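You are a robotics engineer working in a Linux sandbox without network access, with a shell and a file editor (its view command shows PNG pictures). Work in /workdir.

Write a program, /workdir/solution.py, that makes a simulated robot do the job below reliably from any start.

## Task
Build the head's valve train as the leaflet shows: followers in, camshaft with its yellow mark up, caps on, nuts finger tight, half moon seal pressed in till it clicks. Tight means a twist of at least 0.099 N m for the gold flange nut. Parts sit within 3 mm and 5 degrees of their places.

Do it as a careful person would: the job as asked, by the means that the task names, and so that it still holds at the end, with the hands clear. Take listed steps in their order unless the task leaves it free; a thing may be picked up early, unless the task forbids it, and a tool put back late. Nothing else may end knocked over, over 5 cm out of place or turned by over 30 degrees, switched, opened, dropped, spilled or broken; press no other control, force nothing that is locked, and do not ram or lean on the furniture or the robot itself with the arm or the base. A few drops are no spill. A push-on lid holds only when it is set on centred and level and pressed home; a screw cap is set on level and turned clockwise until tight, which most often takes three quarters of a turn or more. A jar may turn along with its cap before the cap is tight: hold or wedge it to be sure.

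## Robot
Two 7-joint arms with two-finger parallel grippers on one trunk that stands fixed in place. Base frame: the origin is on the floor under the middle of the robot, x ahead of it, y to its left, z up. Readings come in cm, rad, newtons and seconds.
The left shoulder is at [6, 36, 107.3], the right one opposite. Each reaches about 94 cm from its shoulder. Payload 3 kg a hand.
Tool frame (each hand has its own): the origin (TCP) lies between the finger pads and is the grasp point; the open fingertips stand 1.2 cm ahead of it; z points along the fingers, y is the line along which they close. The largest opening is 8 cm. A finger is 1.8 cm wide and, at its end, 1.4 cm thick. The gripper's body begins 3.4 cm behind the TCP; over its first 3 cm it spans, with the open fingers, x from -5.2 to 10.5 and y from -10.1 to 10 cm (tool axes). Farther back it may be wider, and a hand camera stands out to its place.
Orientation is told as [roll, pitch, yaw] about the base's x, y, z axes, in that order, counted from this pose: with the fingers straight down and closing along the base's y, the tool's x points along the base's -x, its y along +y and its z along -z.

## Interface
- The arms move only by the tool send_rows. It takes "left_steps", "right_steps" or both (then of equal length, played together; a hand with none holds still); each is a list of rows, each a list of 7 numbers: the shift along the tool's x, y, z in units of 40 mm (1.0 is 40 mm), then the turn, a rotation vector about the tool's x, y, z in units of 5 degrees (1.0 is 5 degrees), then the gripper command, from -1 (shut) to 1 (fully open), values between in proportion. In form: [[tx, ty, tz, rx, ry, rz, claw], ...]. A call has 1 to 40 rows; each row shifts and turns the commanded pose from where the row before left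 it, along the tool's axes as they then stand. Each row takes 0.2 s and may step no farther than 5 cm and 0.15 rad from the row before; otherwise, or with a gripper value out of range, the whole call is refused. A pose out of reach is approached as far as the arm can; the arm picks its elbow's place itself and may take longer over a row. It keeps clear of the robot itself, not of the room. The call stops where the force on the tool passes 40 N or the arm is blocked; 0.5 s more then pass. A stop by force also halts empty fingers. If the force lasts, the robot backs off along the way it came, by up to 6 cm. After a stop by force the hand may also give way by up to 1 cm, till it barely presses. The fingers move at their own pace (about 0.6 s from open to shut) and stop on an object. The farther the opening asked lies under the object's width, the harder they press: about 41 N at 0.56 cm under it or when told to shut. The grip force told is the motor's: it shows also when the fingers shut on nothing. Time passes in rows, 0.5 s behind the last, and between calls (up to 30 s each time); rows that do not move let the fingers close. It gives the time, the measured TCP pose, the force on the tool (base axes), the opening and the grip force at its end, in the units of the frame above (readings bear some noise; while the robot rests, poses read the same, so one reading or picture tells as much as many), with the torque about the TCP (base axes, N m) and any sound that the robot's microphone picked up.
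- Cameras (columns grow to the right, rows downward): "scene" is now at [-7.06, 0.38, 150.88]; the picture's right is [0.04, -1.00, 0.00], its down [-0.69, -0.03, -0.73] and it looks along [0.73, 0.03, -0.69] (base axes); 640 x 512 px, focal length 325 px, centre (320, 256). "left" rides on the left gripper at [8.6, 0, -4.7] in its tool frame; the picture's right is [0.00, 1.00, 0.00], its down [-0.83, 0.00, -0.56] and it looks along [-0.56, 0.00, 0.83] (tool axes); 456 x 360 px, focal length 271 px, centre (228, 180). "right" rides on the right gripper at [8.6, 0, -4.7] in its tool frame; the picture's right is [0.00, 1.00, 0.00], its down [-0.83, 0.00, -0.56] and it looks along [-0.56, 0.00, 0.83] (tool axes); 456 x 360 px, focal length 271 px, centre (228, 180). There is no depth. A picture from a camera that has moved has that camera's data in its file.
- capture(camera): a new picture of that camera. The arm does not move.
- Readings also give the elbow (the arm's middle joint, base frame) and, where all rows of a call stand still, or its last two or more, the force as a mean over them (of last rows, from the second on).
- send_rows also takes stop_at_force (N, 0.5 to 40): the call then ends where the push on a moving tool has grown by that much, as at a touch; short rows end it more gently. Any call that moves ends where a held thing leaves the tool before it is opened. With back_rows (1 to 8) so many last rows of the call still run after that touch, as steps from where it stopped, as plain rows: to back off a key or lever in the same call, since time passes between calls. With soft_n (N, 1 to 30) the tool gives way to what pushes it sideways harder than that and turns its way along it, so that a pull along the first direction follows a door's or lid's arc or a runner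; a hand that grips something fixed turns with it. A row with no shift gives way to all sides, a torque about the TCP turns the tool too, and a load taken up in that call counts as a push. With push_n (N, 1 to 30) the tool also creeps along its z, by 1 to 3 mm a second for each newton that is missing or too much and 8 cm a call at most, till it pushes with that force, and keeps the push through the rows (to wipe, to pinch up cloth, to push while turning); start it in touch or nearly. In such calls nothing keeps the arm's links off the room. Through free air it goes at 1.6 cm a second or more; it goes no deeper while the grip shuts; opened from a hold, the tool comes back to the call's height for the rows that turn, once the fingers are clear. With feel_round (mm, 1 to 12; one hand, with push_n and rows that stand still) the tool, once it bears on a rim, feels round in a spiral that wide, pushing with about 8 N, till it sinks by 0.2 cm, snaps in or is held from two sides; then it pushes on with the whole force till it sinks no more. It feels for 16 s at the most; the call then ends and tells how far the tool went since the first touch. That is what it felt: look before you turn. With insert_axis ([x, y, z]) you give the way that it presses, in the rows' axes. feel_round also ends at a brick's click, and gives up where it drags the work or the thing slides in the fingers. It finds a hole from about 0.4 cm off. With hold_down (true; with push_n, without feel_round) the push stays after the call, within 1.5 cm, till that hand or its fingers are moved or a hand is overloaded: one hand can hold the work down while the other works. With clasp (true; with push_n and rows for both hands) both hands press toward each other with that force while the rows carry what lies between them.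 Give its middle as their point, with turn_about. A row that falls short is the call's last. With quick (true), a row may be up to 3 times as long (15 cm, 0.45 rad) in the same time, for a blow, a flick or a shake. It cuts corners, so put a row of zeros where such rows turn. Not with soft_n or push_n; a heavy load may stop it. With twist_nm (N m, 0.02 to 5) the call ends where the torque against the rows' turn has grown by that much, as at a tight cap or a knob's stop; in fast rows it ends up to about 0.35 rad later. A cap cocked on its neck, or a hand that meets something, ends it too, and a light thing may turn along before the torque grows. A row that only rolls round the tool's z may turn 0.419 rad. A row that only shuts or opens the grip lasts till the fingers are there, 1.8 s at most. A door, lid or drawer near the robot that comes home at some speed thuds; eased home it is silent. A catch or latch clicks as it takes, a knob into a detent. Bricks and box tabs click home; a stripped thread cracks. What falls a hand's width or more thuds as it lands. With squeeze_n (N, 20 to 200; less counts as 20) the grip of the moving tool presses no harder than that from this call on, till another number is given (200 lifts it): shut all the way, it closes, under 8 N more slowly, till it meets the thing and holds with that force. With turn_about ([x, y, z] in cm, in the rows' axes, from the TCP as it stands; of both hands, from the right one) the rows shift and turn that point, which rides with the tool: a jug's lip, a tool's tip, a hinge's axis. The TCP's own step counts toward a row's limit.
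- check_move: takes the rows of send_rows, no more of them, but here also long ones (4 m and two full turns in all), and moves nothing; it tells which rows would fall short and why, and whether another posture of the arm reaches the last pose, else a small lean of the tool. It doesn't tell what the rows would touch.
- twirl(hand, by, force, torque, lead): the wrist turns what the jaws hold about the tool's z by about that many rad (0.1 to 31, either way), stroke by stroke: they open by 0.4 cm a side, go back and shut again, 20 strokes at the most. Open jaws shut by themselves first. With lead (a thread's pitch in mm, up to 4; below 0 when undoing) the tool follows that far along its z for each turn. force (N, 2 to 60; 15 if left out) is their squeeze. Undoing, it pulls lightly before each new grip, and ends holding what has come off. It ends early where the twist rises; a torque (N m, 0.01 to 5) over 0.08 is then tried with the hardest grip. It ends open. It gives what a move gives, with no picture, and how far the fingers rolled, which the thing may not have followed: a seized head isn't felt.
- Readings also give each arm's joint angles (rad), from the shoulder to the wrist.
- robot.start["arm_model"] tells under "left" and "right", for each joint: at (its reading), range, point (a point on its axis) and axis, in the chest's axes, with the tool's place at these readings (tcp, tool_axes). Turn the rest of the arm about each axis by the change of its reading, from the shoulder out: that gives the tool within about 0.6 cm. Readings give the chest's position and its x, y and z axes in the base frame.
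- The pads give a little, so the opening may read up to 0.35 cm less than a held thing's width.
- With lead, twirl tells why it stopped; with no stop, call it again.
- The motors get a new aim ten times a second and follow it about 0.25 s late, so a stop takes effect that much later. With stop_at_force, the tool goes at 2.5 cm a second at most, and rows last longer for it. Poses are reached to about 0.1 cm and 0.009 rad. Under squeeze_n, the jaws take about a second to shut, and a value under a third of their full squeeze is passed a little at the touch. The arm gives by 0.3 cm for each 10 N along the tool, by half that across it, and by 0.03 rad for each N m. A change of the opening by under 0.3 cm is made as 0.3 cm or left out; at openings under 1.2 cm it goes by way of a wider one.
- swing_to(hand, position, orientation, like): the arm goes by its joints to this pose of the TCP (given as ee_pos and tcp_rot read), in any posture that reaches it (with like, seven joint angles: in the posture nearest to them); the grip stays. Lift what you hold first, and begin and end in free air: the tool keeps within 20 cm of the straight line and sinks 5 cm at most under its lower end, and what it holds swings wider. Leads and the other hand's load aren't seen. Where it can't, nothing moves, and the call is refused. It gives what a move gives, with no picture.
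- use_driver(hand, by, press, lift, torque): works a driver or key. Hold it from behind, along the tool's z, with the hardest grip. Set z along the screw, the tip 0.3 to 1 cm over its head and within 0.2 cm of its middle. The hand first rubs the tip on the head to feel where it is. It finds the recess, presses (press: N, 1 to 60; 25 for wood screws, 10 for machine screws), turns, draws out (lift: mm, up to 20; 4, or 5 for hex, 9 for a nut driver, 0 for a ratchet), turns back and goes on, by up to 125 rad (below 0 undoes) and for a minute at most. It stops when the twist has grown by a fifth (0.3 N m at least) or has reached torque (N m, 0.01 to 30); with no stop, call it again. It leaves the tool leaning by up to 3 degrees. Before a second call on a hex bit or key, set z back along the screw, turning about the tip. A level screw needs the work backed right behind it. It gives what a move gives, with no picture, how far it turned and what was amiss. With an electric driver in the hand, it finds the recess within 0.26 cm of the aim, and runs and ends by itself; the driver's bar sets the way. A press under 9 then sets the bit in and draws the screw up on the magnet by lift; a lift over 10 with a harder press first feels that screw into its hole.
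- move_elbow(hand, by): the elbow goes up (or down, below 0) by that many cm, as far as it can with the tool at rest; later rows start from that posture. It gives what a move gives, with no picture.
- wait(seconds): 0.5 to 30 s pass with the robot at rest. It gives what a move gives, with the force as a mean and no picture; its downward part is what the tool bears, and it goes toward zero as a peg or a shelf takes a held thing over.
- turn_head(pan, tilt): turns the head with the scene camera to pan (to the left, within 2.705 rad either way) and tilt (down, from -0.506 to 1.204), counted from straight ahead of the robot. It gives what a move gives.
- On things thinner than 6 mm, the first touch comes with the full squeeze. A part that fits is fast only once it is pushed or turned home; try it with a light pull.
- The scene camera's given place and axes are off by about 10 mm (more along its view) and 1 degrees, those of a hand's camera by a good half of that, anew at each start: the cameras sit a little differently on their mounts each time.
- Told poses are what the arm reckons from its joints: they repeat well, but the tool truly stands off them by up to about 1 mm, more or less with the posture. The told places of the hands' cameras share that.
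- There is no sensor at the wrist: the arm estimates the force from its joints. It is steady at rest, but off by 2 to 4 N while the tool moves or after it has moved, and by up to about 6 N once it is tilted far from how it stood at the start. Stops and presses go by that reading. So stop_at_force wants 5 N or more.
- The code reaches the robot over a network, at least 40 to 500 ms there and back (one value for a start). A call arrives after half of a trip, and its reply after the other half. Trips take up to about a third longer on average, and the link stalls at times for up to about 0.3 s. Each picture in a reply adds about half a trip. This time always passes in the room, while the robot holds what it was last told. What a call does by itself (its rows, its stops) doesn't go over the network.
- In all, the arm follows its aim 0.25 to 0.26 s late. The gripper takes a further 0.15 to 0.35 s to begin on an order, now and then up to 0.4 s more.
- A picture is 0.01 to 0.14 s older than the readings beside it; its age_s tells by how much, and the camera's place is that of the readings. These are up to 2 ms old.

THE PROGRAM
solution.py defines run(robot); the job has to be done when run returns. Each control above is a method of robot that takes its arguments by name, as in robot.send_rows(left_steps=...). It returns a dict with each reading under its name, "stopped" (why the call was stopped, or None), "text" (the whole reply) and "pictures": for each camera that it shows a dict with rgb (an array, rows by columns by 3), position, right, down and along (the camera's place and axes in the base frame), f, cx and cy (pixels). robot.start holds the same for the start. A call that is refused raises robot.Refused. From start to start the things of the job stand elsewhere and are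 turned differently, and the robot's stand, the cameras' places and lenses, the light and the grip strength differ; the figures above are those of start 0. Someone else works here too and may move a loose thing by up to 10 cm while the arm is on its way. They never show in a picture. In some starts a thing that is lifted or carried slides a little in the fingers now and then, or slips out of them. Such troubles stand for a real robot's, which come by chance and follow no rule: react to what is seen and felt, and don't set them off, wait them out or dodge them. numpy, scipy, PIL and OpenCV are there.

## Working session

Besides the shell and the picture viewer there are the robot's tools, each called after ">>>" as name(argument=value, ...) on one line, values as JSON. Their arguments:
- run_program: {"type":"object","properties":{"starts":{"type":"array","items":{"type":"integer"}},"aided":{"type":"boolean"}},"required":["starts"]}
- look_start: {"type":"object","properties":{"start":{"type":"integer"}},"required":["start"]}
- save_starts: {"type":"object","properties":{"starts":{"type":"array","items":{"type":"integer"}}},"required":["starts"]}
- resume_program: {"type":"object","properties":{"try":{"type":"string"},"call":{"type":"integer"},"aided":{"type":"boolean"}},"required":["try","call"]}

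Start 0 reads:
time: 0.0
left_ee_pos: [67.74, 15.67, 104.14]
left_tcp_rot: [0.0, 0.0, 0.0]
left_ft_force: [0.0, 0.0, 0.0]
left_ft_torque: [0.0, 0.0, 0.0]
left_finger_gap: 8.0
left_finger_force: 0.0
left_joint angles: [0.222, 0.335, 0.11, 1.696, -0.04, 1.112, 0.344]
left_elbow: [23.5, 31.11, 134.52]
right_ee_pos: [44.94, -28.82, 104.6]
right_tcp_rot: [0.0, 0.0, 0.002]
right_ft_force: [0.0, 0.0, 0.0]
right_ft_torque: [0.0, 0.0, 0.0]
right_finger_gap: 8.0
right_finger_force: 0.1
right_joint angles: [0.091, -0.438, 0.087, 2.587, 0.044, 0.991, 0.145]
right_elbow: [0.0, -35.79, 139.42]
chest position: [0.01, 0.01, 107.31]
chest axes: [[1.0, 0.0, 0.0], [0.0, 1.0, 0.0], [0.0, 0.0, 1.0]]
head pan, tilt: [0.04, 0.757]
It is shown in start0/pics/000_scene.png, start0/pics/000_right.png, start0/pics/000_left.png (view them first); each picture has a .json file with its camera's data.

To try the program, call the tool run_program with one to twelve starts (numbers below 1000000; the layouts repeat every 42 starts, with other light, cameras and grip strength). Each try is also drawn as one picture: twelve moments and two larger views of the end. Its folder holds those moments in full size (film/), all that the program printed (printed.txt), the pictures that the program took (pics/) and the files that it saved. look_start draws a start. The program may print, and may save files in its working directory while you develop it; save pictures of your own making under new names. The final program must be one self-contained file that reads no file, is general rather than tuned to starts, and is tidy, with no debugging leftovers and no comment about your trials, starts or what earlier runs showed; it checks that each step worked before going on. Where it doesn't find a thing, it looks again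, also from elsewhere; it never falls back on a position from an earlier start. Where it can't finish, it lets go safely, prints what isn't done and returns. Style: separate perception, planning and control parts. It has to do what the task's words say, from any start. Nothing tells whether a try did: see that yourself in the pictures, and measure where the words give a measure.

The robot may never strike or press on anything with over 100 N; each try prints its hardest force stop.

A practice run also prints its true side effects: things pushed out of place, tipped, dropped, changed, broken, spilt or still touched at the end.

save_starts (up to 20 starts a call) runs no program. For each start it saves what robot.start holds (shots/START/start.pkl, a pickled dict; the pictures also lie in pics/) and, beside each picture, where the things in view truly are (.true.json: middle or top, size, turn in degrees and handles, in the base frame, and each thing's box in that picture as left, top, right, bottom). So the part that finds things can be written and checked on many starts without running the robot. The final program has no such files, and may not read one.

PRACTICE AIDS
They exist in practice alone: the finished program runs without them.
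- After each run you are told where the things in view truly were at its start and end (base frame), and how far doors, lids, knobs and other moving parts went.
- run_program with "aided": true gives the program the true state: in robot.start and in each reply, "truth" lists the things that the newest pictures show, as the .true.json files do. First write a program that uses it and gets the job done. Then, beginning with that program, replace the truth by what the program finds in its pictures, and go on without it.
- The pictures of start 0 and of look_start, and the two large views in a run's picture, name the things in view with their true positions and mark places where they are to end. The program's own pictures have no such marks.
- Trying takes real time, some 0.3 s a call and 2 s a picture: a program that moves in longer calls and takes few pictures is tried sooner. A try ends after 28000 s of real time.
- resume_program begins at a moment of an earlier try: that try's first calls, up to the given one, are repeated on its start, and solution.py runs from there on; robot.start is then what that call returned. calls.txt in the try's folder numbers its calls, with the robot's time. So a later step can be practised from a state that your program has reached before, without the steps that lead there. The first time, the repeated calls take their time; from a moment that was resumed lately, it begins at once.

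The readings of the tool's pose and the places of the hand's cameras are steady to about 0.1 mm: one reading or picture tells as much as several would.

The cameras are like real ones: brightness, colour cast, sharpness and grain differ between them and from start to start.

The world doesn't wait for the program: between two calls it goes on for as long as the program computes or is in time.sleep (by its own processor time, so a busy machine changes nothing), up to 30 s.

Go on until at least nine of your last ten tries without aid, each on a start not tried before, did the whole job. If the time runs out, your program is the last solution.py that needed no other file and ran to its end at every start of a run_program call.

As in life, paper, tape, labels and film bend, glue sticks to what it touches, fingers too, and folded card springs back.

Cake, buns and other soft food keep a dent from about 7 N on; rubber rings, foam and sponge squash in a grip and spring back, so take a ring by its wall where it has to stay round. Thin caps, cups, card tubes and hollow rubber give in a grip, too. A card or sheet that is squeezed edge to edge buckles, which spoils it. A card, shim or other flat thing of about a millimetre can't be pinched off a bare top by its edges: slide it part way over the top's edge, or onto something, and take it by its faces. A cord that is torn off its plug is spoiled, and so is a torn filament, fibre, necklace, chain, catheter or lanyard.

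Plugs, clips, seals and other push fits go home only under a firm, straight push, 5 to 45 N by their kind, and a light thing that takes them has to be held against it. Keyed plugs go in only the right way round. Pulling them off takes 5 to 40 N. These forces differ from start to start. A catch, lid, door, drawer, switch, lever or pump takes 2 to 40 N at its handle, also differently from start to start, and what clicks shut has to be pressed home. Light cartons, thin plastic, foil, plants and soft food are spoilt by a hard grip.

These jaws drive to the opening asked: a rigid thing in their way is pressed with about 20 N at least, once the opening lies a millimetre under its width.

```bash
cd /workdir; ls -laR . | head -50; for f in start0/pics/*.json; do echo $f; cat $f; echo; done; nproc; free -g; python3 -c "import cv2, numpy, scipy; print(cv2.__version__, numpy.__version__, scipy.__version__)"
```

```text
.:
total 16
drwxr-xr-x  4 agent agent 4096 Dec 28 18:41 .
drwxr-xr-x 22 root  root  4096 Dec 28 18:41 ..
drwxr-xr-x  2 agent agent 4096 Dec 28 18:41 pics
drwxr-xr-x  3 agent agent 4096 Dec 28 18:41 start0

./pics:
total 8
drwxr-xr-x 2 agent agent 4096 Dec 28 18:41 .
drwxr-xr-x 4 agent agent 4096 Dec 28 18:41 ..

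./start0:
total 12
drwxr-xr-x 3 agent agent 4096 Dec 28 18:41 .
drwxr-xr-x 4 agent agent 4096 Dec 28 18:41 ..
drwxr-xr-x 2 agent agent 4096 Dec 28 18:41 pics

./start0/pics:
total 984
drwxr-xr-x 2 agent agent   4096 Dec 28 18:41 .
drwxr-xr-x 3 agent agent   4096 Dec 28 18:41 ..
-rw-r--r-- 1 agent agent    191 Jan  1  1970 000_left.json
-rw-r--r-- 1 agent agent 223125 Jan  1  1970 000_left.png
-rw-r--r-- 1 agent agent    194 Jan  1  1970 000_right.json
-rw-r--r-- 1 agent agent 228068 Jan  1  1970 000_right.png
-rw-r--r-- 1 agent agent    194 Jan  1  1970 000_scene.json
-rw-r--r-- 1 agent agent 528892 Jan  1  1970 000_scene.png
start0/pics/000_left.json
{"position": [59.22, 15.57, 108.88], "right": [0.0007, 1.0, -0.0], "down": [0.8274, -0.0006, 0.5617], "along": [0.5617, -0.0003, -0.8274], "f": 270.6, "cx": 228.0, "cy": 180.0, "age_s": 0.04}
start0/pics/000_right.json
{"position": [36.35, -28.78, 109.31], "right": [-0.0006, 1.0, 0.0002], "down": [0.8271, 0.0003, 0.5622], "along": [0.5622, 0.0005, -0.8271], "f": 270.6, "cx": 228.0, "cy": 180.0, "age_s": 0.037}
start0/pics/000_scene.json
{"position": [-7.06, 0.38, 150.88], "right": [0.0405, -0.9992, 0.0], "down": [-0.6871, -0.0278, -0.726], "along": [0.7254, 0.0294, -0.6877], "f": 324.9, "cx": 320.0, "cy": 256.0, "age_s": 0.043}
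2
               total        used        free      shared  buff/cache   available
Mem:               3           0           3           0           0           3
Swap:              0           0           0
4.12.0 2.3.5 1.16.1
```

View /workdir/start0/pics/000_scene.png

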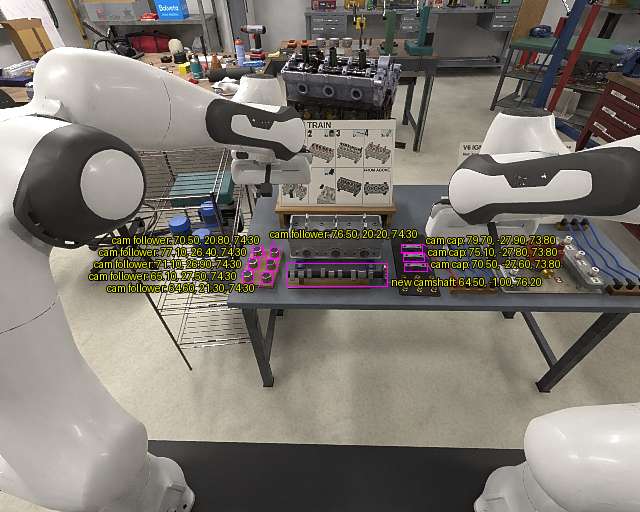

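View /workdir/start0/pics/000_right.png

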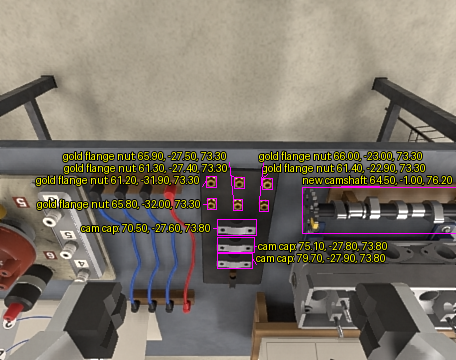

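View /workdir/start0/pics/000_left.png

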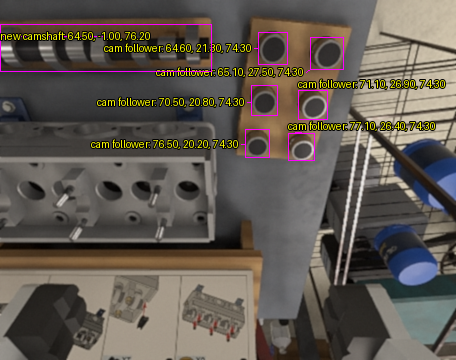

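>>> save_starts(starts=[0,1,2,3,4,5,6,7,8,9,10,11,12,13,14,15,16,17,18,19])

```text
shots/0: start.pkl, pics/000_scene.true.json, pics/000_right.true.json, pics/000_left.true.json
shots/1: start.pkl, pics/000_scene.true.json, pics/000_right.true.json, pics/000_left.true.json
shots/2: start.pkl, pics/000_scene.true.json, pics/000_right.true.json, pics/000_left.true.json
shots/3: start.pkl, pics/000_scene.true.json, pics/000_right.true.json, pics/000_left.true.json
shots/4: start.pkl, pics/000_scene.true.json, pics/000_right.true.json, pics/000_left.true.json
shots/5: start.pkl, pics/000_scene.true.json, pics/000_right.true.json, pics/000_left.true.json
shots/6: start.pkl, pics/000_scene.true.json, pics/000_right.true.json, pics/000_left.true.json
shots/7: start.pkl, pics/000_scene.true.json, pics/000_right.true.json, pics/000_left.true.json
shots/8: start.pkl, pics/000_scene.true.json, pics/000_right.true.json, pics/000_left.true.json
shots/9: start.pkl, pics/000_scene.true.json, pics/000_right.true.json, pics/000_left.true.json
shots/10: start.pkl, pics/000_scene.true.json, pics/000_right.true.json, pics/000_left.true.json
shots/11: start.pkl, pics/000_scene.true.json, pics/000_right.true.json, pics/000_left.true.json
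shots/12: start.pkl, pics/000_scene.true.json, pics/000_right.true.json, pics/000_left.true.json
shots/13: start.pkl, pics/000_scene.true.json, pics/000_right.true.json, pics/000_left.true.json
shots/14: start.pkl, pics/000_scene.true.json, pics/000_right.true.json, pics/000_left.true.json
shots/15: start.pkl, pics/000_scene.true.json, pics/000_right.true.json, pics/000_left.true.json
shots/16: start.pkl, pics/000_scene.true.json, pics/000_right.true.json, pics/000_left.true.json
shots/17: start.pkl, pics/000_scene.true.json, pics/000_right.true.json, pics/000_left.true.json
shots/18: start.pkl, pics/000_scene.true.json, pics/000_right.true.json, pics/000_left.true.json
shots/19: start.pkl, pics/000_scene.true.json, pics/000_right.true.json, pics/000_left.true.json
```

>>> look_start(start=1)

```text
time: 0.0
left_ee_pos: [67.74, 16.28, 107.21]
left_tcp_rot: [0.0, 0.0, -0.002]
left_ft_force: [0.0, 0.0, 0.0]
left_ft_torque: [0.0, 0.0, 0.0]
left_finger_gap: 7.99
left_finger_force: 0.1
left_joint angles: [0.218, 0.307, 0.103, 1.656, -0.033, 1.178, 0.328]
left_elbow: [22.81, 31.4, 134.89]
right_ee_pos: [56.98, -32.98, 105.54]
right_tcp_rot: [0.0, 0.0, 0.0]
right_ft_force: [0.0, 0.0, 0.0]
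right_ft_torque: [0.0, 0.0, 0.0]
right_finger_gap: 7.99
right_finger_force: 0.0
right_joint angles: [0.014, -0.093, 0.044, 2.22, 0.005, 1.014, 0.056]
right_elbow: [11.32, -35.61, 139.49]
chest position: [0.0, 0.0, 107.3]
chest axes: [[1.0, 0.0, 0.0], [0.0, 1.0, 0.0], [0.0, 0.0, 1.0]]
head pan, tilt: [-0.056, 0.745]
pictures: runs/002_start1/pics/000_scene.png, runs/002_start1/pics/000_right.png, runs/002_start1/pics/000_left.png
```

```bash
cd /workdir; ls -R shots/0 runs; cat shots/0/pics/*.true.json; python3 -c "
import pickle
d=pickle.load(open('shots/0/start.pkl','rb'))
for k,v in d.items():
    if k=='pictures':
        for c,p in v.items(): print(c,{a:(b.shape if hasattr(b,'shape') else b) for a,b in p.items()})
    else: print(k,repr(v))
"
```

```text
runs:
002_start1

runs/002_start1:
pics

runs/002_start1/pics:
000_left.json
000_left.png
000_right.json
000_right.png
000_scene.json
000_scene.png

shots/0:
pics
start.pkl

shots/0/pics:
000_left.json
000_left.png
000_left.true.json
000_right.json
000_right.png
000_right.true.json
000_scene.json
000_scene.png
000_scene.true.json
{"time_s": 0.0, "things": [{"name": "cam follower", "centre": [65.1, 27.5, 74.3], "size": [3.0, 3.0, 2.6], "yaw": -95.0, "tilt": 0, "foot_top_z": [73.0, 75.6], "box": [310, 37, 343, 69]}, {"name": "cam follower", "centre": [64.6, 21.3, 74.3], "size": [3.0, 3.0, 2.6], "yaw": -95.0, "tilt": 0, "foot_top_z": [73.0, 75.6], "box": [258, 32, 287, 64]}, {"name": "cam follower", "centre": [71.1, 26.9, 74.3], "size": [3.0, 3.0, 2.6], "yaw": -95.0, "tilt": 0, "foot_top_z": [73.0, 75.6], "box": [298, 90, 327, 119]}, {"name": "cam follower", "centre": [70.5, 20.8, 74.3], "size": [3.0, 3.0, 2.6], "yaw": -95.0, "tilt": 0, "foot_top_z": [73.0, 75.6], "box": [251, 85, 277, 115]}, {"name": "cam follower",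 "centre": [77.1, 26.4, 74.3], "size": [3.0, 3.0, 2.6], "yaw": -95.0, "tilt": 0, "foot_top_z": [73.0, 75.6], "box": [288, 133, 314, 160]}, {"name": "cam follower", "centre": [76.5, 20.2, 74.3], "size": [3.0, 3.0, 2.6], "yaw": -95.0, "tilt": 0, "foot_top_z": [73.0, 75.6], "box": [245, 129, 269, 157]}, {"name": "new camshaft", "centre": [64.5, -1.0, 76.2], "size": [30.8, 6.7, 6.7], "yaw": -90.0, "tilt": 0, "foot_top_z": [72.8, 79.5], "box": [0, 24, 211, 71]}, {"name": "cam cap", "centre": [70.5, -27.6, 73.8], "size": [1.6, 6.8, 2.1], "yaw": -2.0, "tilt": 0, "foot_top_z": [72.8, 74.9]}, {"name": "cam cap", "centre": [75.1, -27.8, 73.8], "size": [1.6, 6.8, 2.1], "yaw": -2.0, "tilt": 0, "foot_top_z": [72.8, 74.9]}, {"name": "cam cap", "centre": [79.7, -27.9, 73.8], "size": [1.6, 6.8, 2.1], "yaw": -2.0, "tilt": 0, "foot_top_z": [72.8, 74.9]}, {"name": "gold flange nut", "centre": [61.4, -22.9, 73.3], "size": [1.3, 1.5, 1.1], "yaw": -92.0, "tilt": 0, "foot_top_z": [72.8, 73.9]}, {"name": "gold flange nut", "centre": [61.3, -27.4, 73.3], "size": [1.3, 1.5, 1.1], "yaw": -92.0, "tilt": 0, "foot_top_z": [72.8, 73.9]}, {"name": "gold flange nut", "centre": [61.2, -31.9, 73.3], "size": [1.3, 1.5, 1.1], "yaw": -92.0, "tilt": 0, "foot_top_z": [72.8, 73.9]}, {"name": "gold flange nut", "centre": [66.0, -23.0, 73.3], "size": [1.3, 1.5, 1.1], "yaw": -92.0, "tilt": 0, "foot_top_z": [72.8, 73.9]}, {"name": "gold flange nut", "centre": [65.9, -27.5, 73.3], "size": [1.3, 1.5, 1.1], "yaw": -92.0, "tilt": 0, "foot_top_z": [72.8, 73.9]}, {"name": "gold flange nut", "centre": [65.8, -32.0, 73.3], "size": [1.3, 1.5, 1.1], "yaw": -92.0, "tilt": 0, "foot_top_z": [72.8, 73.9]}]}{"time_s": 0.0, "things": [{"name": "cam follower", "centre": [65.1, 27.5, 74.3], "size": [3.0, 3.0, 2.6], "yaw": -95.0, "tilt":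 0, "foot_top_z": [73.0, 75.6]}, {"name": "cam follower", "centre": [64.6, 21.3, 74.3], "size": [3.0, 3.0, 2.6], "yaw": -95.0, "tilt": 0, "foot_top_z": [73.0, 75.6]}, {"name": "cam follower", "centre": [71.1, 26.9, 74.3], "size": [3.0, 3.0, 2.6], "yaw": -95.0, "tilt": 0, "foot_top_z": [73.0, 75.6]}, {"name": "cam follower", "centre": [70.5, 20.8, 74.3], "size": [3.0, 3.0, 2.6], "yaw": -95.0, "tilt": 0, "foot_top_z": [73.0, 75.6]}, {"name": "cam follower", "centre": [77.1, 26.4, 74.3], "size": [3.0, 3.0, 2.6], "yaw": -95.0, "tilt": 0, "foot_top_z": [73.0, 75.6]}, {"name": "cam follower", "centre": [76.5, 20.2, 74.3], "size": [3.0, 3.0, 2.6], "yaw": -95.0, "tilt": 0, "foot_top_z": [73.0, 75.6]}, {"name": "new camshaft", "centre": [64.5, -1.0, 76.2], "size": [30.8, 6.7, 6.7], "yaw": -90.0, "tilt": 0, "foot_top_z": [72.8, 79.5], "box": [302, 187, 456, 233]}, {"name": "cam cap", "centre": [70.5, -27.6, 73.8], "size": [1.6, 6.8, 2.1], "yaw": -2.0, "tilt": 0, "foot_top_z": [72.8, 74.9], "box": [217, 219, 256, 235]}, {"name": "cam cap", "centre": [75.1, -27.8, 73.8], "size": [1.6, 6.8, 2.1], "yaw": -2.0, "tilt": 0, "foot_top_z": [72.8, 74.9], "box": [217, 237, 254, 252]}, {"name": "cam cap", "centre": [79.7, -27.9, 73.8], "size": [1.6, 6.8, 2.1], "yaw": -2.0, "tilt": 0, "foot_top_z": [72.8, 74.9], "box": [217, 253, 252, 268]}, {"name": "gold flange nut", "centre": [61.4, -22.9, 73.3], "size": [1.3, 1.5, 1.1], "yaw": -92.0, "tilt": 0, "foot_top_z": [72.8, 73.9], "box": [262, 178, 272, 189]}, {"name": "gold flange nut", "centre": [61.3, -27.4, 73.3], "size": [1.3, 1.5, 1.1], "yaw": -92.0, "tilt": 0, "foot_top_z": [72.8, 73.9], "box": [234, 177, 244, 188]}, {"name": "gold flange nut", "centre": [61.2, -31.9, 73.3], "size": [1.3, 1.5, 1.1], "yaw": -92.0, "tilt": 0, "foot_top_z": [72.8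, 73.9], "box": [206, 176, 216, 187]}, {"name": "gold flange nut", "centre": [66.0, -23.0, 73.3], "size": [1.3, 1.5, 1.1], "yaw": -92.0, "tilt": 0, "foot_top_z": [72.8, 73.9], "box": [259, 200, 268, 211]}, {"name": "gold flange nut", "centre": [65.9, -27.5, 73.3], "size": [1.3, 1.5, 1.1], "yaw": -92.0, "tilt": 0, "foot_top_z": [72.8, 73.9], "box": [233, 199, 242, 210]}, {"name": "gold flange nut", "centre": [65.8, -32.0, 73.3], "size": [1.3, 1.5, 1.1], "yaw": -92.0, "tilt": 0, "foot_top_z": [72.8, 73.9], "box": [207, 198, 216, 209]}]}{"time_s": 0.0, "things": [{"name": "cam follower", "centre": [65.1, 27.5, 74.3], "size": [3.0, 3.0, 2.6], "yaw": -95.0, "tilt": 0, "foot_top_z": [73.0, 75.6], "box": [243, 270, 253, 282]}, {"name": "cam follower", "centre": [64.6, 21.3, 74.3], "size": [3.0, 3.0, 2.6], "yaw": -95.0, "tilt": 0, "foot_top_z": [73.0, 75.6], "box": [261, 272, 272, 283]}, {"name": "cam follower", "centre": [71.1, 26.9, 74.3], "size": [3.0, 3.0, 2.6], "yaw": -95.0, "tilt": 0, "foot_top_z": [73.0, 75.6], "box": [248, 258, 258, 269]}, {"name": "cam follower", "centre": [70.5, 20.8, 74.3], "size": [3.0, 3.0, 2.6], "yaw": -95.0, "tilt": 0, "foot_top_z": [73.0, 75.6], "box": [266, 259, 276, 270]}, {"name": "cam follower", "centre": [77.1, 26.4, 74.3], "size": [3.0, 3.0, 2.6], "yaw": -95.0, "tilt": 0, "foot_top_z": [73.0, 75.6], "box": [253, 246, 262, 257]}, {"name": "cam follower", "centre": [76.5, 20.2, 74.3], "size": [3.0, 3.0, 2.6], "yaw": -95.0, "tilt": 0, "foot_top_z": [73.0, 75.6], "box": [270, 247, 279, 258]}, {"name": "new camshaft", "centre": [64.5, -1.0, 76.2], "size": [30.8, 6.7, 6.7], "yaw": -90.0, "tilt": 0, "foot_top_z": [72.8, 79.5], "box": [287, 263, 387, 286]}, {"name": "cam cap", "centre": [70.5, -27.6, 73.8], "size": [1.6, 6.8, 2.1], "yaw": -2.0, "tilt":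 0, "foot_top_z": [72.8, 74.9], "box": [404, 263, 427, 271]}, {"name": "cam cap", "centre": [75.1, -27.8, 73.8], "size": [1.6, 6.8, 2.1], "yaw": -2.0, "tilt": 0, "foot_top_z": [72.8, 74.9], "box": [403, 253, 424, 261]}, {"name": "cam cap", "centre": [79.7, -27.9, 73.8], "size": [1.6, 6.8, 2.1], "yaw": -2.0, "tilt": 0, "foot_top_z": [72.8, 74.9], "box": [401, 244, 422, 252]}, {"name": "gold flange nut", "centre": [61.4, -22.9, 73.3], "size": [1.3, 1.5, 1.1], "yaw": -92.0, "tilt": 0, "foot_top_z": [72.8, 73.9]}, {"name": "gold flange nut", "centre": [61.3, -27.4, 73.3], "size": [1.3, 1.5, 1.1], "yaw": -92.0, "tilt": 0, "foot_top_z": [72.8, 73.9]}, {"name": "gold flange nut", "centre": [61.2, -31.9, 73.3], "size": [1.3, 1.5, 1.1], "yaw": -92.0, "tilt": 0, "foot_top_z": [72.8, 73.9]}, {"name": "gold flange nut", "centre": [66.0, -23.0, 73.3], "size": [1.3, 1.5, 1.1], "yaw": -92.0, "tilt": 0, "foot_top_z": [72.8, 73.9]}, {"name": "gold flange nut", "centre": [65.9, -27.5, 73.3], "size": [1.3, 1.5, 1.1], "yaw": -92.0, "tilt": 0, "foot_top_z": [72.8, 73.9]}, {"name": "gold flange nut", "centre": [65.8, -32.0, 73.3], "size": [1.3, 1.5, 1.1], "yaw": -92.0, "tilt": 0, "foot_top_z": [72.8, 73.9]}]}stopped None
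text 'time: 0.0\nleft_ee_pos: [67.74, 15.67, 104.14]\nleft_tcp_rot: [0.0, 0.0, 0.0]\nleft_ft_force: [0.0, 0.0, 0.0]\nleft_ft_torque: [0.0, 0.0, 0.0]\nleft_finger_gap: 8.0\nleft_finger_force: 0.0\nleft_joint angles: [0.222, 0.335, 0.11, 1.696, -0.04, 1.112, 0.344]\nleft_elbow: [23.5, 31.11, 134.52]\nright_ee_pos: [44.94, -28.82, 104.6]\nright_tcp_rot: [0.0, 0.0, 0.002]\nright_ft_force: [0.0, 0.0, 0.0]\nright_ft_torque: [0.0, 0.0, 0.0]\nright_finger_gap: 8.0\nright_finger_force: 0.1\nright_joint angles: [0.091, -0.438, 0.087, 2.587, 0.044, 0.991, 0.145]\nright_elbow: [0.0, -35.79, 139.42]\nchest position: [0.01, 0.01, 107.31]\nchest axes: [[1.0, 0.0, 0.0], [0.0, 1.0, 0.0], [0.0, 0.0, 1.0]]\nhead pan, tilt: [0.04, 0.757]'
time 0.0
left_ee_pos [67.74, 15.67, 104.14]
left_tcp_rot [0.0, 0.0, 0.0]
left_ft_force [0.0, 0.0, 0.0]
left_ft_torque [0.0, 0.0, 0.0]
left_finger_gap 8.0
left_finger_force 0.0
left_joint angles [0.222, 0.335, 0.11, 1.696, -0.04, 1.112, 0.344]
left_elbow [23.5, 31.11, 134.52]
right_ee_pos [44.94, -28.82, 104.6]
right_tcp_rot [0.0, 0.0, 0.002]
right_ft_force [0.0, 0.0, 0.0]
right_ft_torque [0.0, 0.0, 0.0]
right_finger_gap 8.0
right_finger_force 0.1
right_joint angles [0.091, -0.438, 0.087, 2.587, 0.044, 0.991, 0.145]
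right_elbow [0.0, -35.79, 139.42]
chest position [0.01, 0.01, 107.31]
chest axes [[1.0, 0.0, 0.0], [0.0, 1.0, 0.0], [0.0, 0.0, 1.0]]
head pan, tilt [0.04, 0.757]
scene {'position': (3,), 'right': (3,), 'down': (3,), 'along': (3,), 'f': 324.9, 'cx': 320.0, 'cy': 256.0, 'age_s': 0.043, 'rgb': (512, 640, 3)}
right {'position': (3,), 'right': (3,), 'down': (3,), 'along': (3,), 'f': 270.6, 'cx': 228.0, 'cy': 180.0, 'age_s': 0.037, 'rgb': (360, 456, 3)}
left {'position': (3,), 'right': (3,), 'down': (3,), 'along': (3,), 'f': 270.6, 'cx': 228.0, 'cy': 180.0, 'age_s': 0.04, 'rgb': (360, 456, 3)}
arm_model {'left': {'at': [0.22201, 0.33441, 0.10978, 1.69698, -0.04014, 1.11247, 0.34348], 'range': [[-2.86234, 2.86234], [-1.72788, 1.72788], [-2.86234, 2.86234], [0.10472, 3.03687], [-2.86234, 2.86234], [-0.57596, 3.12414], [-3.64774, 2.07694]], 'point': [[6.0, 36.0, 0.0], [6.0, 36.0, 0.0], [16.12, 33.72, 29.85], [23.47, 31.13, 27.16], [59.44, 18.61, 17.56], [59.44, 18.61, 17.56], [67.73, 15.65, 6.86]], 'axis': [[0.0, 0.0, -1.0], [0.2201, 0.9755, 0.0], [-0.3202, 0.0723, -0.9446], [0.3198, 0.9468, -0.036], [-0.8444, 0.3021, 0.4425], [0.3368, 0.9416, 0.0], [0.0001, 0.0, 1.0]], 'slides': [False, False, False, False, False, False, False], 'tcp': [67.73, 15.65, -3.14], 'tool_axes': [[-1.0, 0.0001, 0.0001], [0.0001, 1.0, 0.0], [-0.0001, 0.0, -1.0]]}, 'right': {'at': [0.09146, -0.43808, 0.08779, 2.58693, 0.04451, 0.99135, 0.14556], 'range': [[-2.86234, 2.86234], [-1.72788, 1.72788], [-2.86234, 2.86234], [0.10472, 3.03687], [-2.86234, 2.86234], [-0.57596, 3.12414], [-3.64774, 2.07694]], 'point': [[6.0, -36.0, 0.0], [6.0, -36.0, 0.0], [-7.35, -37.22, 28.62], [-0.01, -35.82, 32.1], [36.2, -30.11, 17.99], [36.2, -30.11, 17.99], [44.91, -28.82, 7.29]], 'axis': [[0.0, 0.0, 1.0], [-0.0913, 0.9958,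 0.0], [-0.4225, -0.0387, 0.9055], [-0.17, 0.9847, -0.0372], [0.828, 0.1223, -0.5472], [-0.1461, 0.9893, 0.0], [0.0004, 0.0, -1.0]], 'slides': [False, False, False, False, False, False, False], 'tcp': [44.91, -28.82, -2.71], 'tool_axes': [[-1.0, -0.0011, -0.0004], [-0.0011, 1.0, 0.0], [0.0004, 0.0, -1.0]]}}
```

View /workdir/runs/002_start1/pics/000_scene.png

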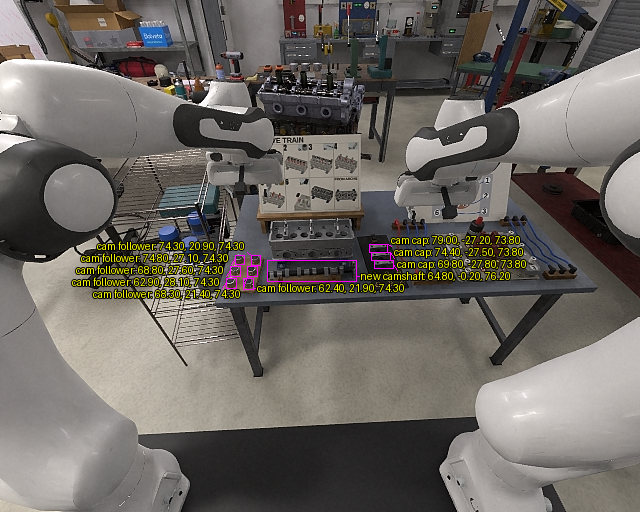

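>>> save_starts(starts=[20,21,22,23,24,25,26,27,28,29,30,31,32,33,34,35,36,37,38,39])

```text
shots/20: start.pkl, pics/000_scene.true.json, pics/000_right.true.json, pics/000_left.true.json
shots/21: start.pkl, pics/000_scene.true.json, pics/000_right.true.json, pics/000_left.true.json
shots/22: start.pkl, pics/000_scene.true.json, pics/000_right.true.json, pics/000_left.true.json
shots/23: start.pkl, pics/000_scene.true.json, pics/000_right.true.json, pics/000_left.true.json
shots/24: start.pkl, pics/000_scene.true.json, pics/000_right.true.json, pics/000_left.true.json
shots/25: start.pkl, pics/000_scene.true.json, pics/000_right.true.json, pics/000_left.true.json
shots/26: start.pkl, pics/000_scene.true.json, pics/000_right.true.json, pics/000_left.true.json
shots/27: start.pkl, pics/000_scene.true.json, pics/000_right.true.json, pics/000_left.true.json
shots/28: start.pkl, pics/000_scene.true.json, pics/000_right.true.json, pics/000_left.true.json
shots/29: start.pkl, pics/000_scene.true.json, pics/000_right.true.json, pics/000_left.true.json
shots/30: start.pkl, pics/000_scene.true.json, pics/000_right.true.json, pics/000_left.true.json
shots/31: start.pkl, pics/000_scene.true.json, pics/000_right.true.json, pics/000_left.true.json
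shots/32: start.pkl, pics/000_scene.true.json, pics/000_right.true.json, pics/000_left.true.json
shots/33: start.pkl, pics/000_scene.true.json, pics/000_right.true.json, pics/000_left.true.json
shots/34: start.pkl, pics/000_scene.true.json, pics/000_right.true.json, pics/000_left.true.json
shots/35: start.pkl, pics/000_scene.true.json, pics/000_right.true.json, pics/000_left.true.json
shots/36: start.pkl, pics/000_scene.true.json, pics/000_right.true.json, pics/000_left.true.json
shots/37: start.pkl, pics/000_scene.true.json, pics/000_right.true.json, pics/000_left.true.json
shots/38: start.pkl, pics/000_scene.true.json, pics/000_right.true.json, pics/000_left.true.json
shots/39: start.pkl, pics/000_scene.true.json, pics/000_right.true.json, pics/000_left.true.json
```

```bash
cd /workdir; cat > /workdir/summ.py <<'E'
import json,pickle,numpy as np,collections,os
for s in range(42):
    if not os.path.exists(f'shots/{s}'): continue
    d=pickle.load(open(f'shots/{s}/start.pkl','rb'))
    T=json.load(open(f'shots/{s}/pics/000_scene.true.json'))['things']
    g=collections.defaultdict(list)
    for t in T: g[t['name']].append(t)
    out=f"{s:2d} L{np.round(d['left_ee_pos'])} R{np.round(d['right_ee_pos'])} "
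    for n,l in g.items():
        c=np.mean([t['centre'] for t in l],0)
        out+=f"| {n[-8:]} {len(l)} {np.round(c,1)} {l[0]['yaw']:.0f} "
    print(out)
E
python3 summ.py
```

```text
 0 L[ 68.  16. 104.] R[ 45. -29. 105.] | follower 6 [70.8 23.8 74.3] -95 | camshaft 1 [64.5 -1.  76.2] -90 | cam cap 3 [ 75.1 -27.8  73.8] -2 | ange nut 6 [ 63.6 -27.4  73.3] -92 
 1 L[ 68.  16. 107.] R[ 57. -33. 106.] | follower 6 [68.6 24.5 74.3] -95 | camshaft 1 [64.8 -0.2 76.2] -88 | cam cap 3 [ 74.4 -27.5  73.8] 3 | ange nut 6 [ 62.9 -28.2  73.3] -87 
 2 L[ 59.  18. 108.] R[ 45. -25. 104.] | follower 6 [75.  24.4 74.3] -84 | camshaft 1 [62.7 -0.1 76.2] -90 | cam cap 3 [ 76.8 -28.2  73.8] 2 | ange nut 6 [ 65.3 -28.6  73.3] -88 
 3 L[ 55.  23. 104.] R[ 52. -31. 110.] | follower 6 [71.6 22.7 74.3] -92 | camshaft 1 [63.5 -0.8 76.2] -99 | cam cap 3 [ 75.5 -25.4  73.8] 0 | ange nut 6 [ 64.  -25.5  73.3] -90 
 4 L[ 48.  19. 104.] R[ 55. -25. 108.] | follower 6 [72.4 24.7 74.3] -84 | camshaft 1 [61.9 -0.2 76.2] -91 | cam cap 3 [ 74.9 -25.9  73.8] 3 | ange nut 6 [ 63.4 -26.5  73.3] -87 
 5 L[ 65.  22. 104.] R[ 55. -29. 104.] | follower 6 [69.7 23.6 74.3] -81 | camshaft 1 [63.3 -1.3 76.2] -94 | cam cap 3 [ 76.5 -27.5  73.8] -4 | ange nut 6 [ 65.1 -26.8  73.3] -94 
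 6 L[ 48.   7. 104.] R[ 42. -33. 105.] | follower 6 [77.4 12.7 74.3] -85 | camshaft 1 [ 61.7 -11.6  76.2] -89 | cam cap 3 [ 76.9 -36.6  73.8] 2 | ange nut 6 [ 65.4 -37.1  73.3] -88 
 7 L[ 48.  19. 105.] R[ 58. -19. 105.] | follower 6 [70.5 33.1 74.3] -86 | camshaft 1 [64.1  7.4 76.2] -87 | cam cap 3 [ 73.5 -17.2  73.8] -1 | ange nut 6 [ 62.  -17.   73.3] -91 
 8 L[ 49.  16. 113.] R[ 48. -25. 113.] | follower 6 [73.4 22.4 74.3] -85 | camshaft 1 [64.3 -1.3 76.2] -89 | cam cap 3 [ 77.3 -26.1  73.8] 4 | ange nut 6 [ 65.8 -27.   73.3] -86 
 9 L[ 54.  16. 106.] R[ 49. -29. 112.] | follower 6 [73.4 23.9 74.3] -98 | camshaft 1 [63.8 -0.9 76.2] -82 | cam cap 3 [ 76.3 -26.7  73.8] 2 | ange nut 6 [ 64.8 -27.   73.3] -88 
10 L[ 58.  21. 104.] R[ 54. -32. 107.] | follower 6 [76.9 24.5 74.3] -85 | camshaft 1 [62.4 -0.1 76.2] -95 | cam cap 3 [ 76.2 -28.1  73.8] 0 | ange nut 6 [ 64.7 -28.1  73.3] -90 
11 L[ 56.   4. 104.] R[ 53. -42. 106.] | follower 6 [72.9 12.1 74.3] -96 | camshaft 1 [ 63.  -12.6  76.2] -86 | cam cap 3 [ 78.9 -37.1  73.8] 3 | ange nut 6 [ 67.5 -37.6  73.3] -87 
12 L[ 67.  15. 109.] R[ 47. -27. 113.] | follower 6 [68.2 23.8 74.3] -93 | camshaft 1 [64.6 -0.4 76.2] -84 | cam cap 3 [ 79.2 -27.1  73.8] 5 | ange nut 6 [ 67.8 -28.2  73.3] -85 
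13 L[ 54.  15. 113.] R[ 50. -22. 112.] | follower 6 [70.6 23.1 74.3] -87 | camshaft 1 [64.2 -1.3 76.2] -94 | cam cap 3 [ 76.5 -26.3  73.8] -4 | ange nut 6 [ 65.  -25.5  73.3] -94 
14 L[ 42.  57. 106.] R[ 44. -37. 108.] | follower 6 [77.3 12.6 74.3] -103 | camshaft 1 [ 61.7 -12.8  76.2] -91 | cam cap 3 [ 76.1 -36.8  73.8] 0 | ange nut 6 [ 64.6 -36.8  73.3] -90 
15 L[ 67.  15. 103.] R[ 56. -34. 103.] | follower 6 [67.5 21.2 74.3] -86 | camshaft 1 [61.4 -2.5 76.2] -92 | cam cap 3 [ 74.8 -27.9  73.8] -4 | ange nut 6 [ 63.3 -27.2  73.3] -94 
16 L[ 48.  -8. 103.] R[ 40. -57. 111.] | follower 6 [ 64.2 -12.3  74.3] -78 | camshaft 1 [ 49.5 -37.4  76.2] -95 | cam cap 3 [ 61.1 -61.8  73.8] -1 | ange nut 6 [ 49.6 -61.6  73.3] -91 
17 L[ 55.  11. 113.] R[ 53. -27. 110.] | follower 6 [77.  24.2 74.3] -85 | camshaft 1 [62.7 -2.2 76.2] -84 | cam cap 3 [ 74.  -27.5  73.8] 3 | ange nut 6 [ 62.5 -28.2  73.3] -87 
18 L[ 58.  23. 105.] R[ 47. -26. 105.] | follower 6 [69.3 23.2 74.3] -96 | camshaft 1 [62.9 -1.8 76.2] -87 | cam cap 3 [ 74.4 -26.7  73.8] -4 | ange nut 6 [ 63.  -25.9  73.3] -94 
19 L[ 66.  20. 108.] R[ 49. -23. 111.] | follower 6 [72.  22.1 74.3] -92 | camshaft 1 [63.9 -1.2 76.2] -92 | cam cap 3 [ 74.2 -27.1  73.8] 5 | ange nut 6 [ 62.8 -28.   73.3] -85 
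20 L[ 41.   3. 110.] R[ 45. -36. 106.] | follower 6 [78.   2.6 74.3] -92 | camshaft 1 [ 64.7 -20.8  76.2] -95 | cam cap 3 [ 77.8 -45.4  73.8] -3 | ange nut 6 [ 66.3 -44.9  73.3] -93 
21 L[ 62.  15. 109.] R[ 51. -29. 107.] | follower 6 [68.9 23.4 74.3] -89 | camshaft 1 [63.6 -1.4 76.2] -82 | cam cap 3 [ 78.7 -26.1  73.8] 2 | ange nut 6 [ 67.2 -26.5  73.3] -88 
22 L[ 66.  14. 110.] R[ 50. -26. 106.] | follower 6 [69.4 22.4 74.3] -86 | camshaft 1 [63.9 -2.6 76.2] -87 | cam cap 3 [ 76.  -27.7  73.8] -1 | ange nut 6 [ 64.5 -27.5  73.3] -91 
23 L[ 61.  16. 106.] R[ 52. -30. 108.] | follower 6 [70.8 23.3 74.3] -91 | camshaft 1 [64.4  0.2 76.2] -89 | cam cap 3 [ 77.3 -26.3  73.8] 4 | ange nut 6 [ 65.9 -27.2  73.3] -86 
24 L[ 58.  23. 109.] R[ 47. -32. 106.] | follower 6 [73.7 23.2 74.3] -86 | camshaft 1 [61.6 -0.5 76.2] -89 | cam cap 3 [ 73.9 -28.8  73.8] 0 | ange nut 6 [ 62.4 -28.7  73.3] -90 
25 L[ 51.  15. 112.] R[ 45. -26. 110.] | follower 6 [73.2 23.6 74.3] -103 | camshaft 1 [62.6 -1.2 76.2] -90 | cam cap 3 [ 74.7 -25.8  73.8] 1 | ange nut 6 [ 63.3 -26.   73.3] -89 
26 L[ 61.  23. 112.] R[ 47. -20. 105.] | follower 6 [72.2 23.1 74.3] -91 | camshaft 1 [65.5  0.  76.2] -89 | cam cap 3 [ 77.4 -24.   73.8] 0 | ange nut 6 [ 65.9 -24.   73.3] -90 
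27 L[ 49.  18. 107.] R[ 61. -29. 111.] | follower 6 [68.9 23.2 74.3] -90 | camshaft 1 [63.3 -0.3 76.2] -85 | cam cap 3 [ 76.1 -26.9  73.8] -5 | ange nut 6 [ 64.6 -25.8  73.3] -95 
28 L[ 48.   7. 104.] R[ 43. -34. 107.] | follower 6 [74.4 12.4 74.3] -87 | camshaft 1 [ 64.2 -11.7  76.2] -89 | cam cap 3 [ 76.4 -37.3  73.8] 1 | ange nut 6 [ 64.9 -37.6  73.3] -89 
29 L[ 60.  14. 110.] R[ 54. -33. 108.] | follower 6 [68.5 24.2 74.3] -96 | camshaft 1 [62.2 -2.8 76.2] -88 | cam cap 3 [ 76.6 -27.6  73.8] -3 | ange nut 6 [ 65.1 -26.9  73.3] -93 
30 L[ 63.  24. 105.] R[ 57. -29. 106.] | follower 6 [73.4 24.7 74.3] -85 | camshaft 1 [63.4 -0.4 76.2] -86 | cam cap 3 [ 73.5 -25.3  73.8] 0 | ange nut 6 [ 62.  -25.4  73.3] -90 
31 L[ 54.  14. 106.] R[ 48. -23. 112.] | follower 6 [70.6 23.5 74.3] -99 | camshaft 1 [62.5 -2.4 76.2] -93 | cam cap 3 [ 76.9 -28.2  73.8] 1 | ange nut 6 [ 65.4 -28.6  73.3] -89 
32 L[ 59.  19. 109.] R[ 61. -33. 113.] | follower 6 [68.5 23.8 74.3] -94 | camshaft 1 [61.9  0.  76.2] -87 | cam cap 3 [ 77.  -28.3  73.8] 0 | ange nut 6 [ 65.5 -28.2  73.3] -90 
33 L[ 55.  12. 110.] R[ 51. -24. 113.] | follower 6 [70.9 22.8 74.3] -81 | camshaft 1 [63.1 -1.2 76.2] -91 | cam cap 3 [ 76.6 -27.7  73.8] 1 | ange nut 6 [ 65.1 -28.   73.3] -89 
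34 L[ 54.  20. 108.] R[ 48. -21. 104.] | follower 6 [67.7 24.5 74.3] -88 | camshaft 1 [63.1 -0.9 76.2] -84 | cam cap 3 [ 75.3 -27.5  73.8] 1 | ange nut 6 [ 63.8 -27.6  73.3] -89 
35 L[ 51.  20. 105.] R[ 45. -26. 113.] | follower 6 [66.8 22.4 74.3] -91 | camshaft 1 [64.3 -1.5 76.2] -92 | cam cap 3 [ 76.7 -27.5  73.8] 1 | ange nut 6 [ 65.2 -27.8  73.3] -89 
36 L[ 55.  23. 105.] R[ 50. -24. 112.] | follower 6 [70.4 22.  74.3] -94 | camshaft 1 [63.  -1.7 76.2] -88 | cam cap 3 [ 76.4 -27.4  73.8] -1 | ange nut 6 [ 64.9 -27.2  73.3] -91 
37 L[ 59.  20. 105.] R[ 49. -25. 108.] | follower 6 [70.2 24.2 74.3] -93 | camshaft 1 [62.4  0.1 76.2] -90 | cam cap 3 [ 74.6 -26.7  73.8] -1 | ange nut 6 [ 63.1 -26.4  73.3] -91 
38 L[ 54.  20. 113.] R[ 53. -25. 108.] | follower 6 [68.5 21.8 74.3] -90 | camshaft 1 [65.1 -1.3 76.2] -91 | cam cap 3 [ 76.5 -26.5  73.8] -5 | ange nut 6 [ 65.  -25.5  73.3] -95 
39 L[ 51.  14. 109.] R[ 55. -25. 112.] | follower 6 [66.9 23.5 74.3] -87 | camshaft 1 [64.5 -1.6 76.2] -90 | cam cap 3 [ 74.4 -26.5  73.8] -1 | ange nut 6 [ 62.9 -26.2  73.3] -91 
```

>>> save_starts(starts=[40,41,42,58,100,56,62,48])

```text
shots/40: start.pkl, pics/000_scene.true.json, pics/000_right.true.json, pics/000_left.true.json
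shots/41: start.pkl, pics/000_scene.true.json, pics/000_right.true.json, pics/000_left.true.json
shots/42: start.pkl, pics/000_scene.true.json, pics/000_right.true.json, pics/000_left.true.json
shots/58: start.pkl, pics/000_scene.true.json, pics/000_right.true.json, pics/000_left.true.json
shots/100: start.pkl, pics/000_scene.true.json, pics/000_right.true.json, pics/000_left.true.json
shots/56: start.pkl, pics/000_scene.true.json, pics/000_right.true.json, pics/000_left.true.json
shots/62: start.pkl, pics/000_scene.true.json, pics/000_right.true.json, pics/000_left.true.json
shots/48: start.pkl, pics/000_scene.true.json, pics/000_right.true.json, pics/000_left.true.json
```

```bash
cd /workdir; mkdir -p view; python3 -c "
import cv2,numpy as np
ims=[cv2.imread(f'shots/{s}/pics/000_scene.png') for s in (0,14,16,20)]
cv2.imwrite('view/a.png',np.vstack([np.hstack(ims[:2]),np.hstack(ims[2:])]))
im=cv2.imread('shots/14/pics/000_scene.png')
"; python3 summ.py | tail -2
```

```text
40 L[ 41.   5. 111.] R[ 49. -40. 106.] | follower 6 [72.2 13.  74.3] -93 | camshaft 1 [ 62.9 -11.   76.2] -84 | cam cap 3 [ 76.2 -37.   73.8] -3 | ange nut 6 [ 64.8 -36.4  73.3] -93 
41 L[ 41.   3. 111.] R[ 42. -34. 106.] | follower 6 [75.  13.  74.3] -82 | camshaft 1 [ 62.7 -12.1  76.2] -92 | cam cap 3 [ 74.3 -36.9  73.8] -3 | ange nut 6 [ 62.8 -36.3  73.3] -93 
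```

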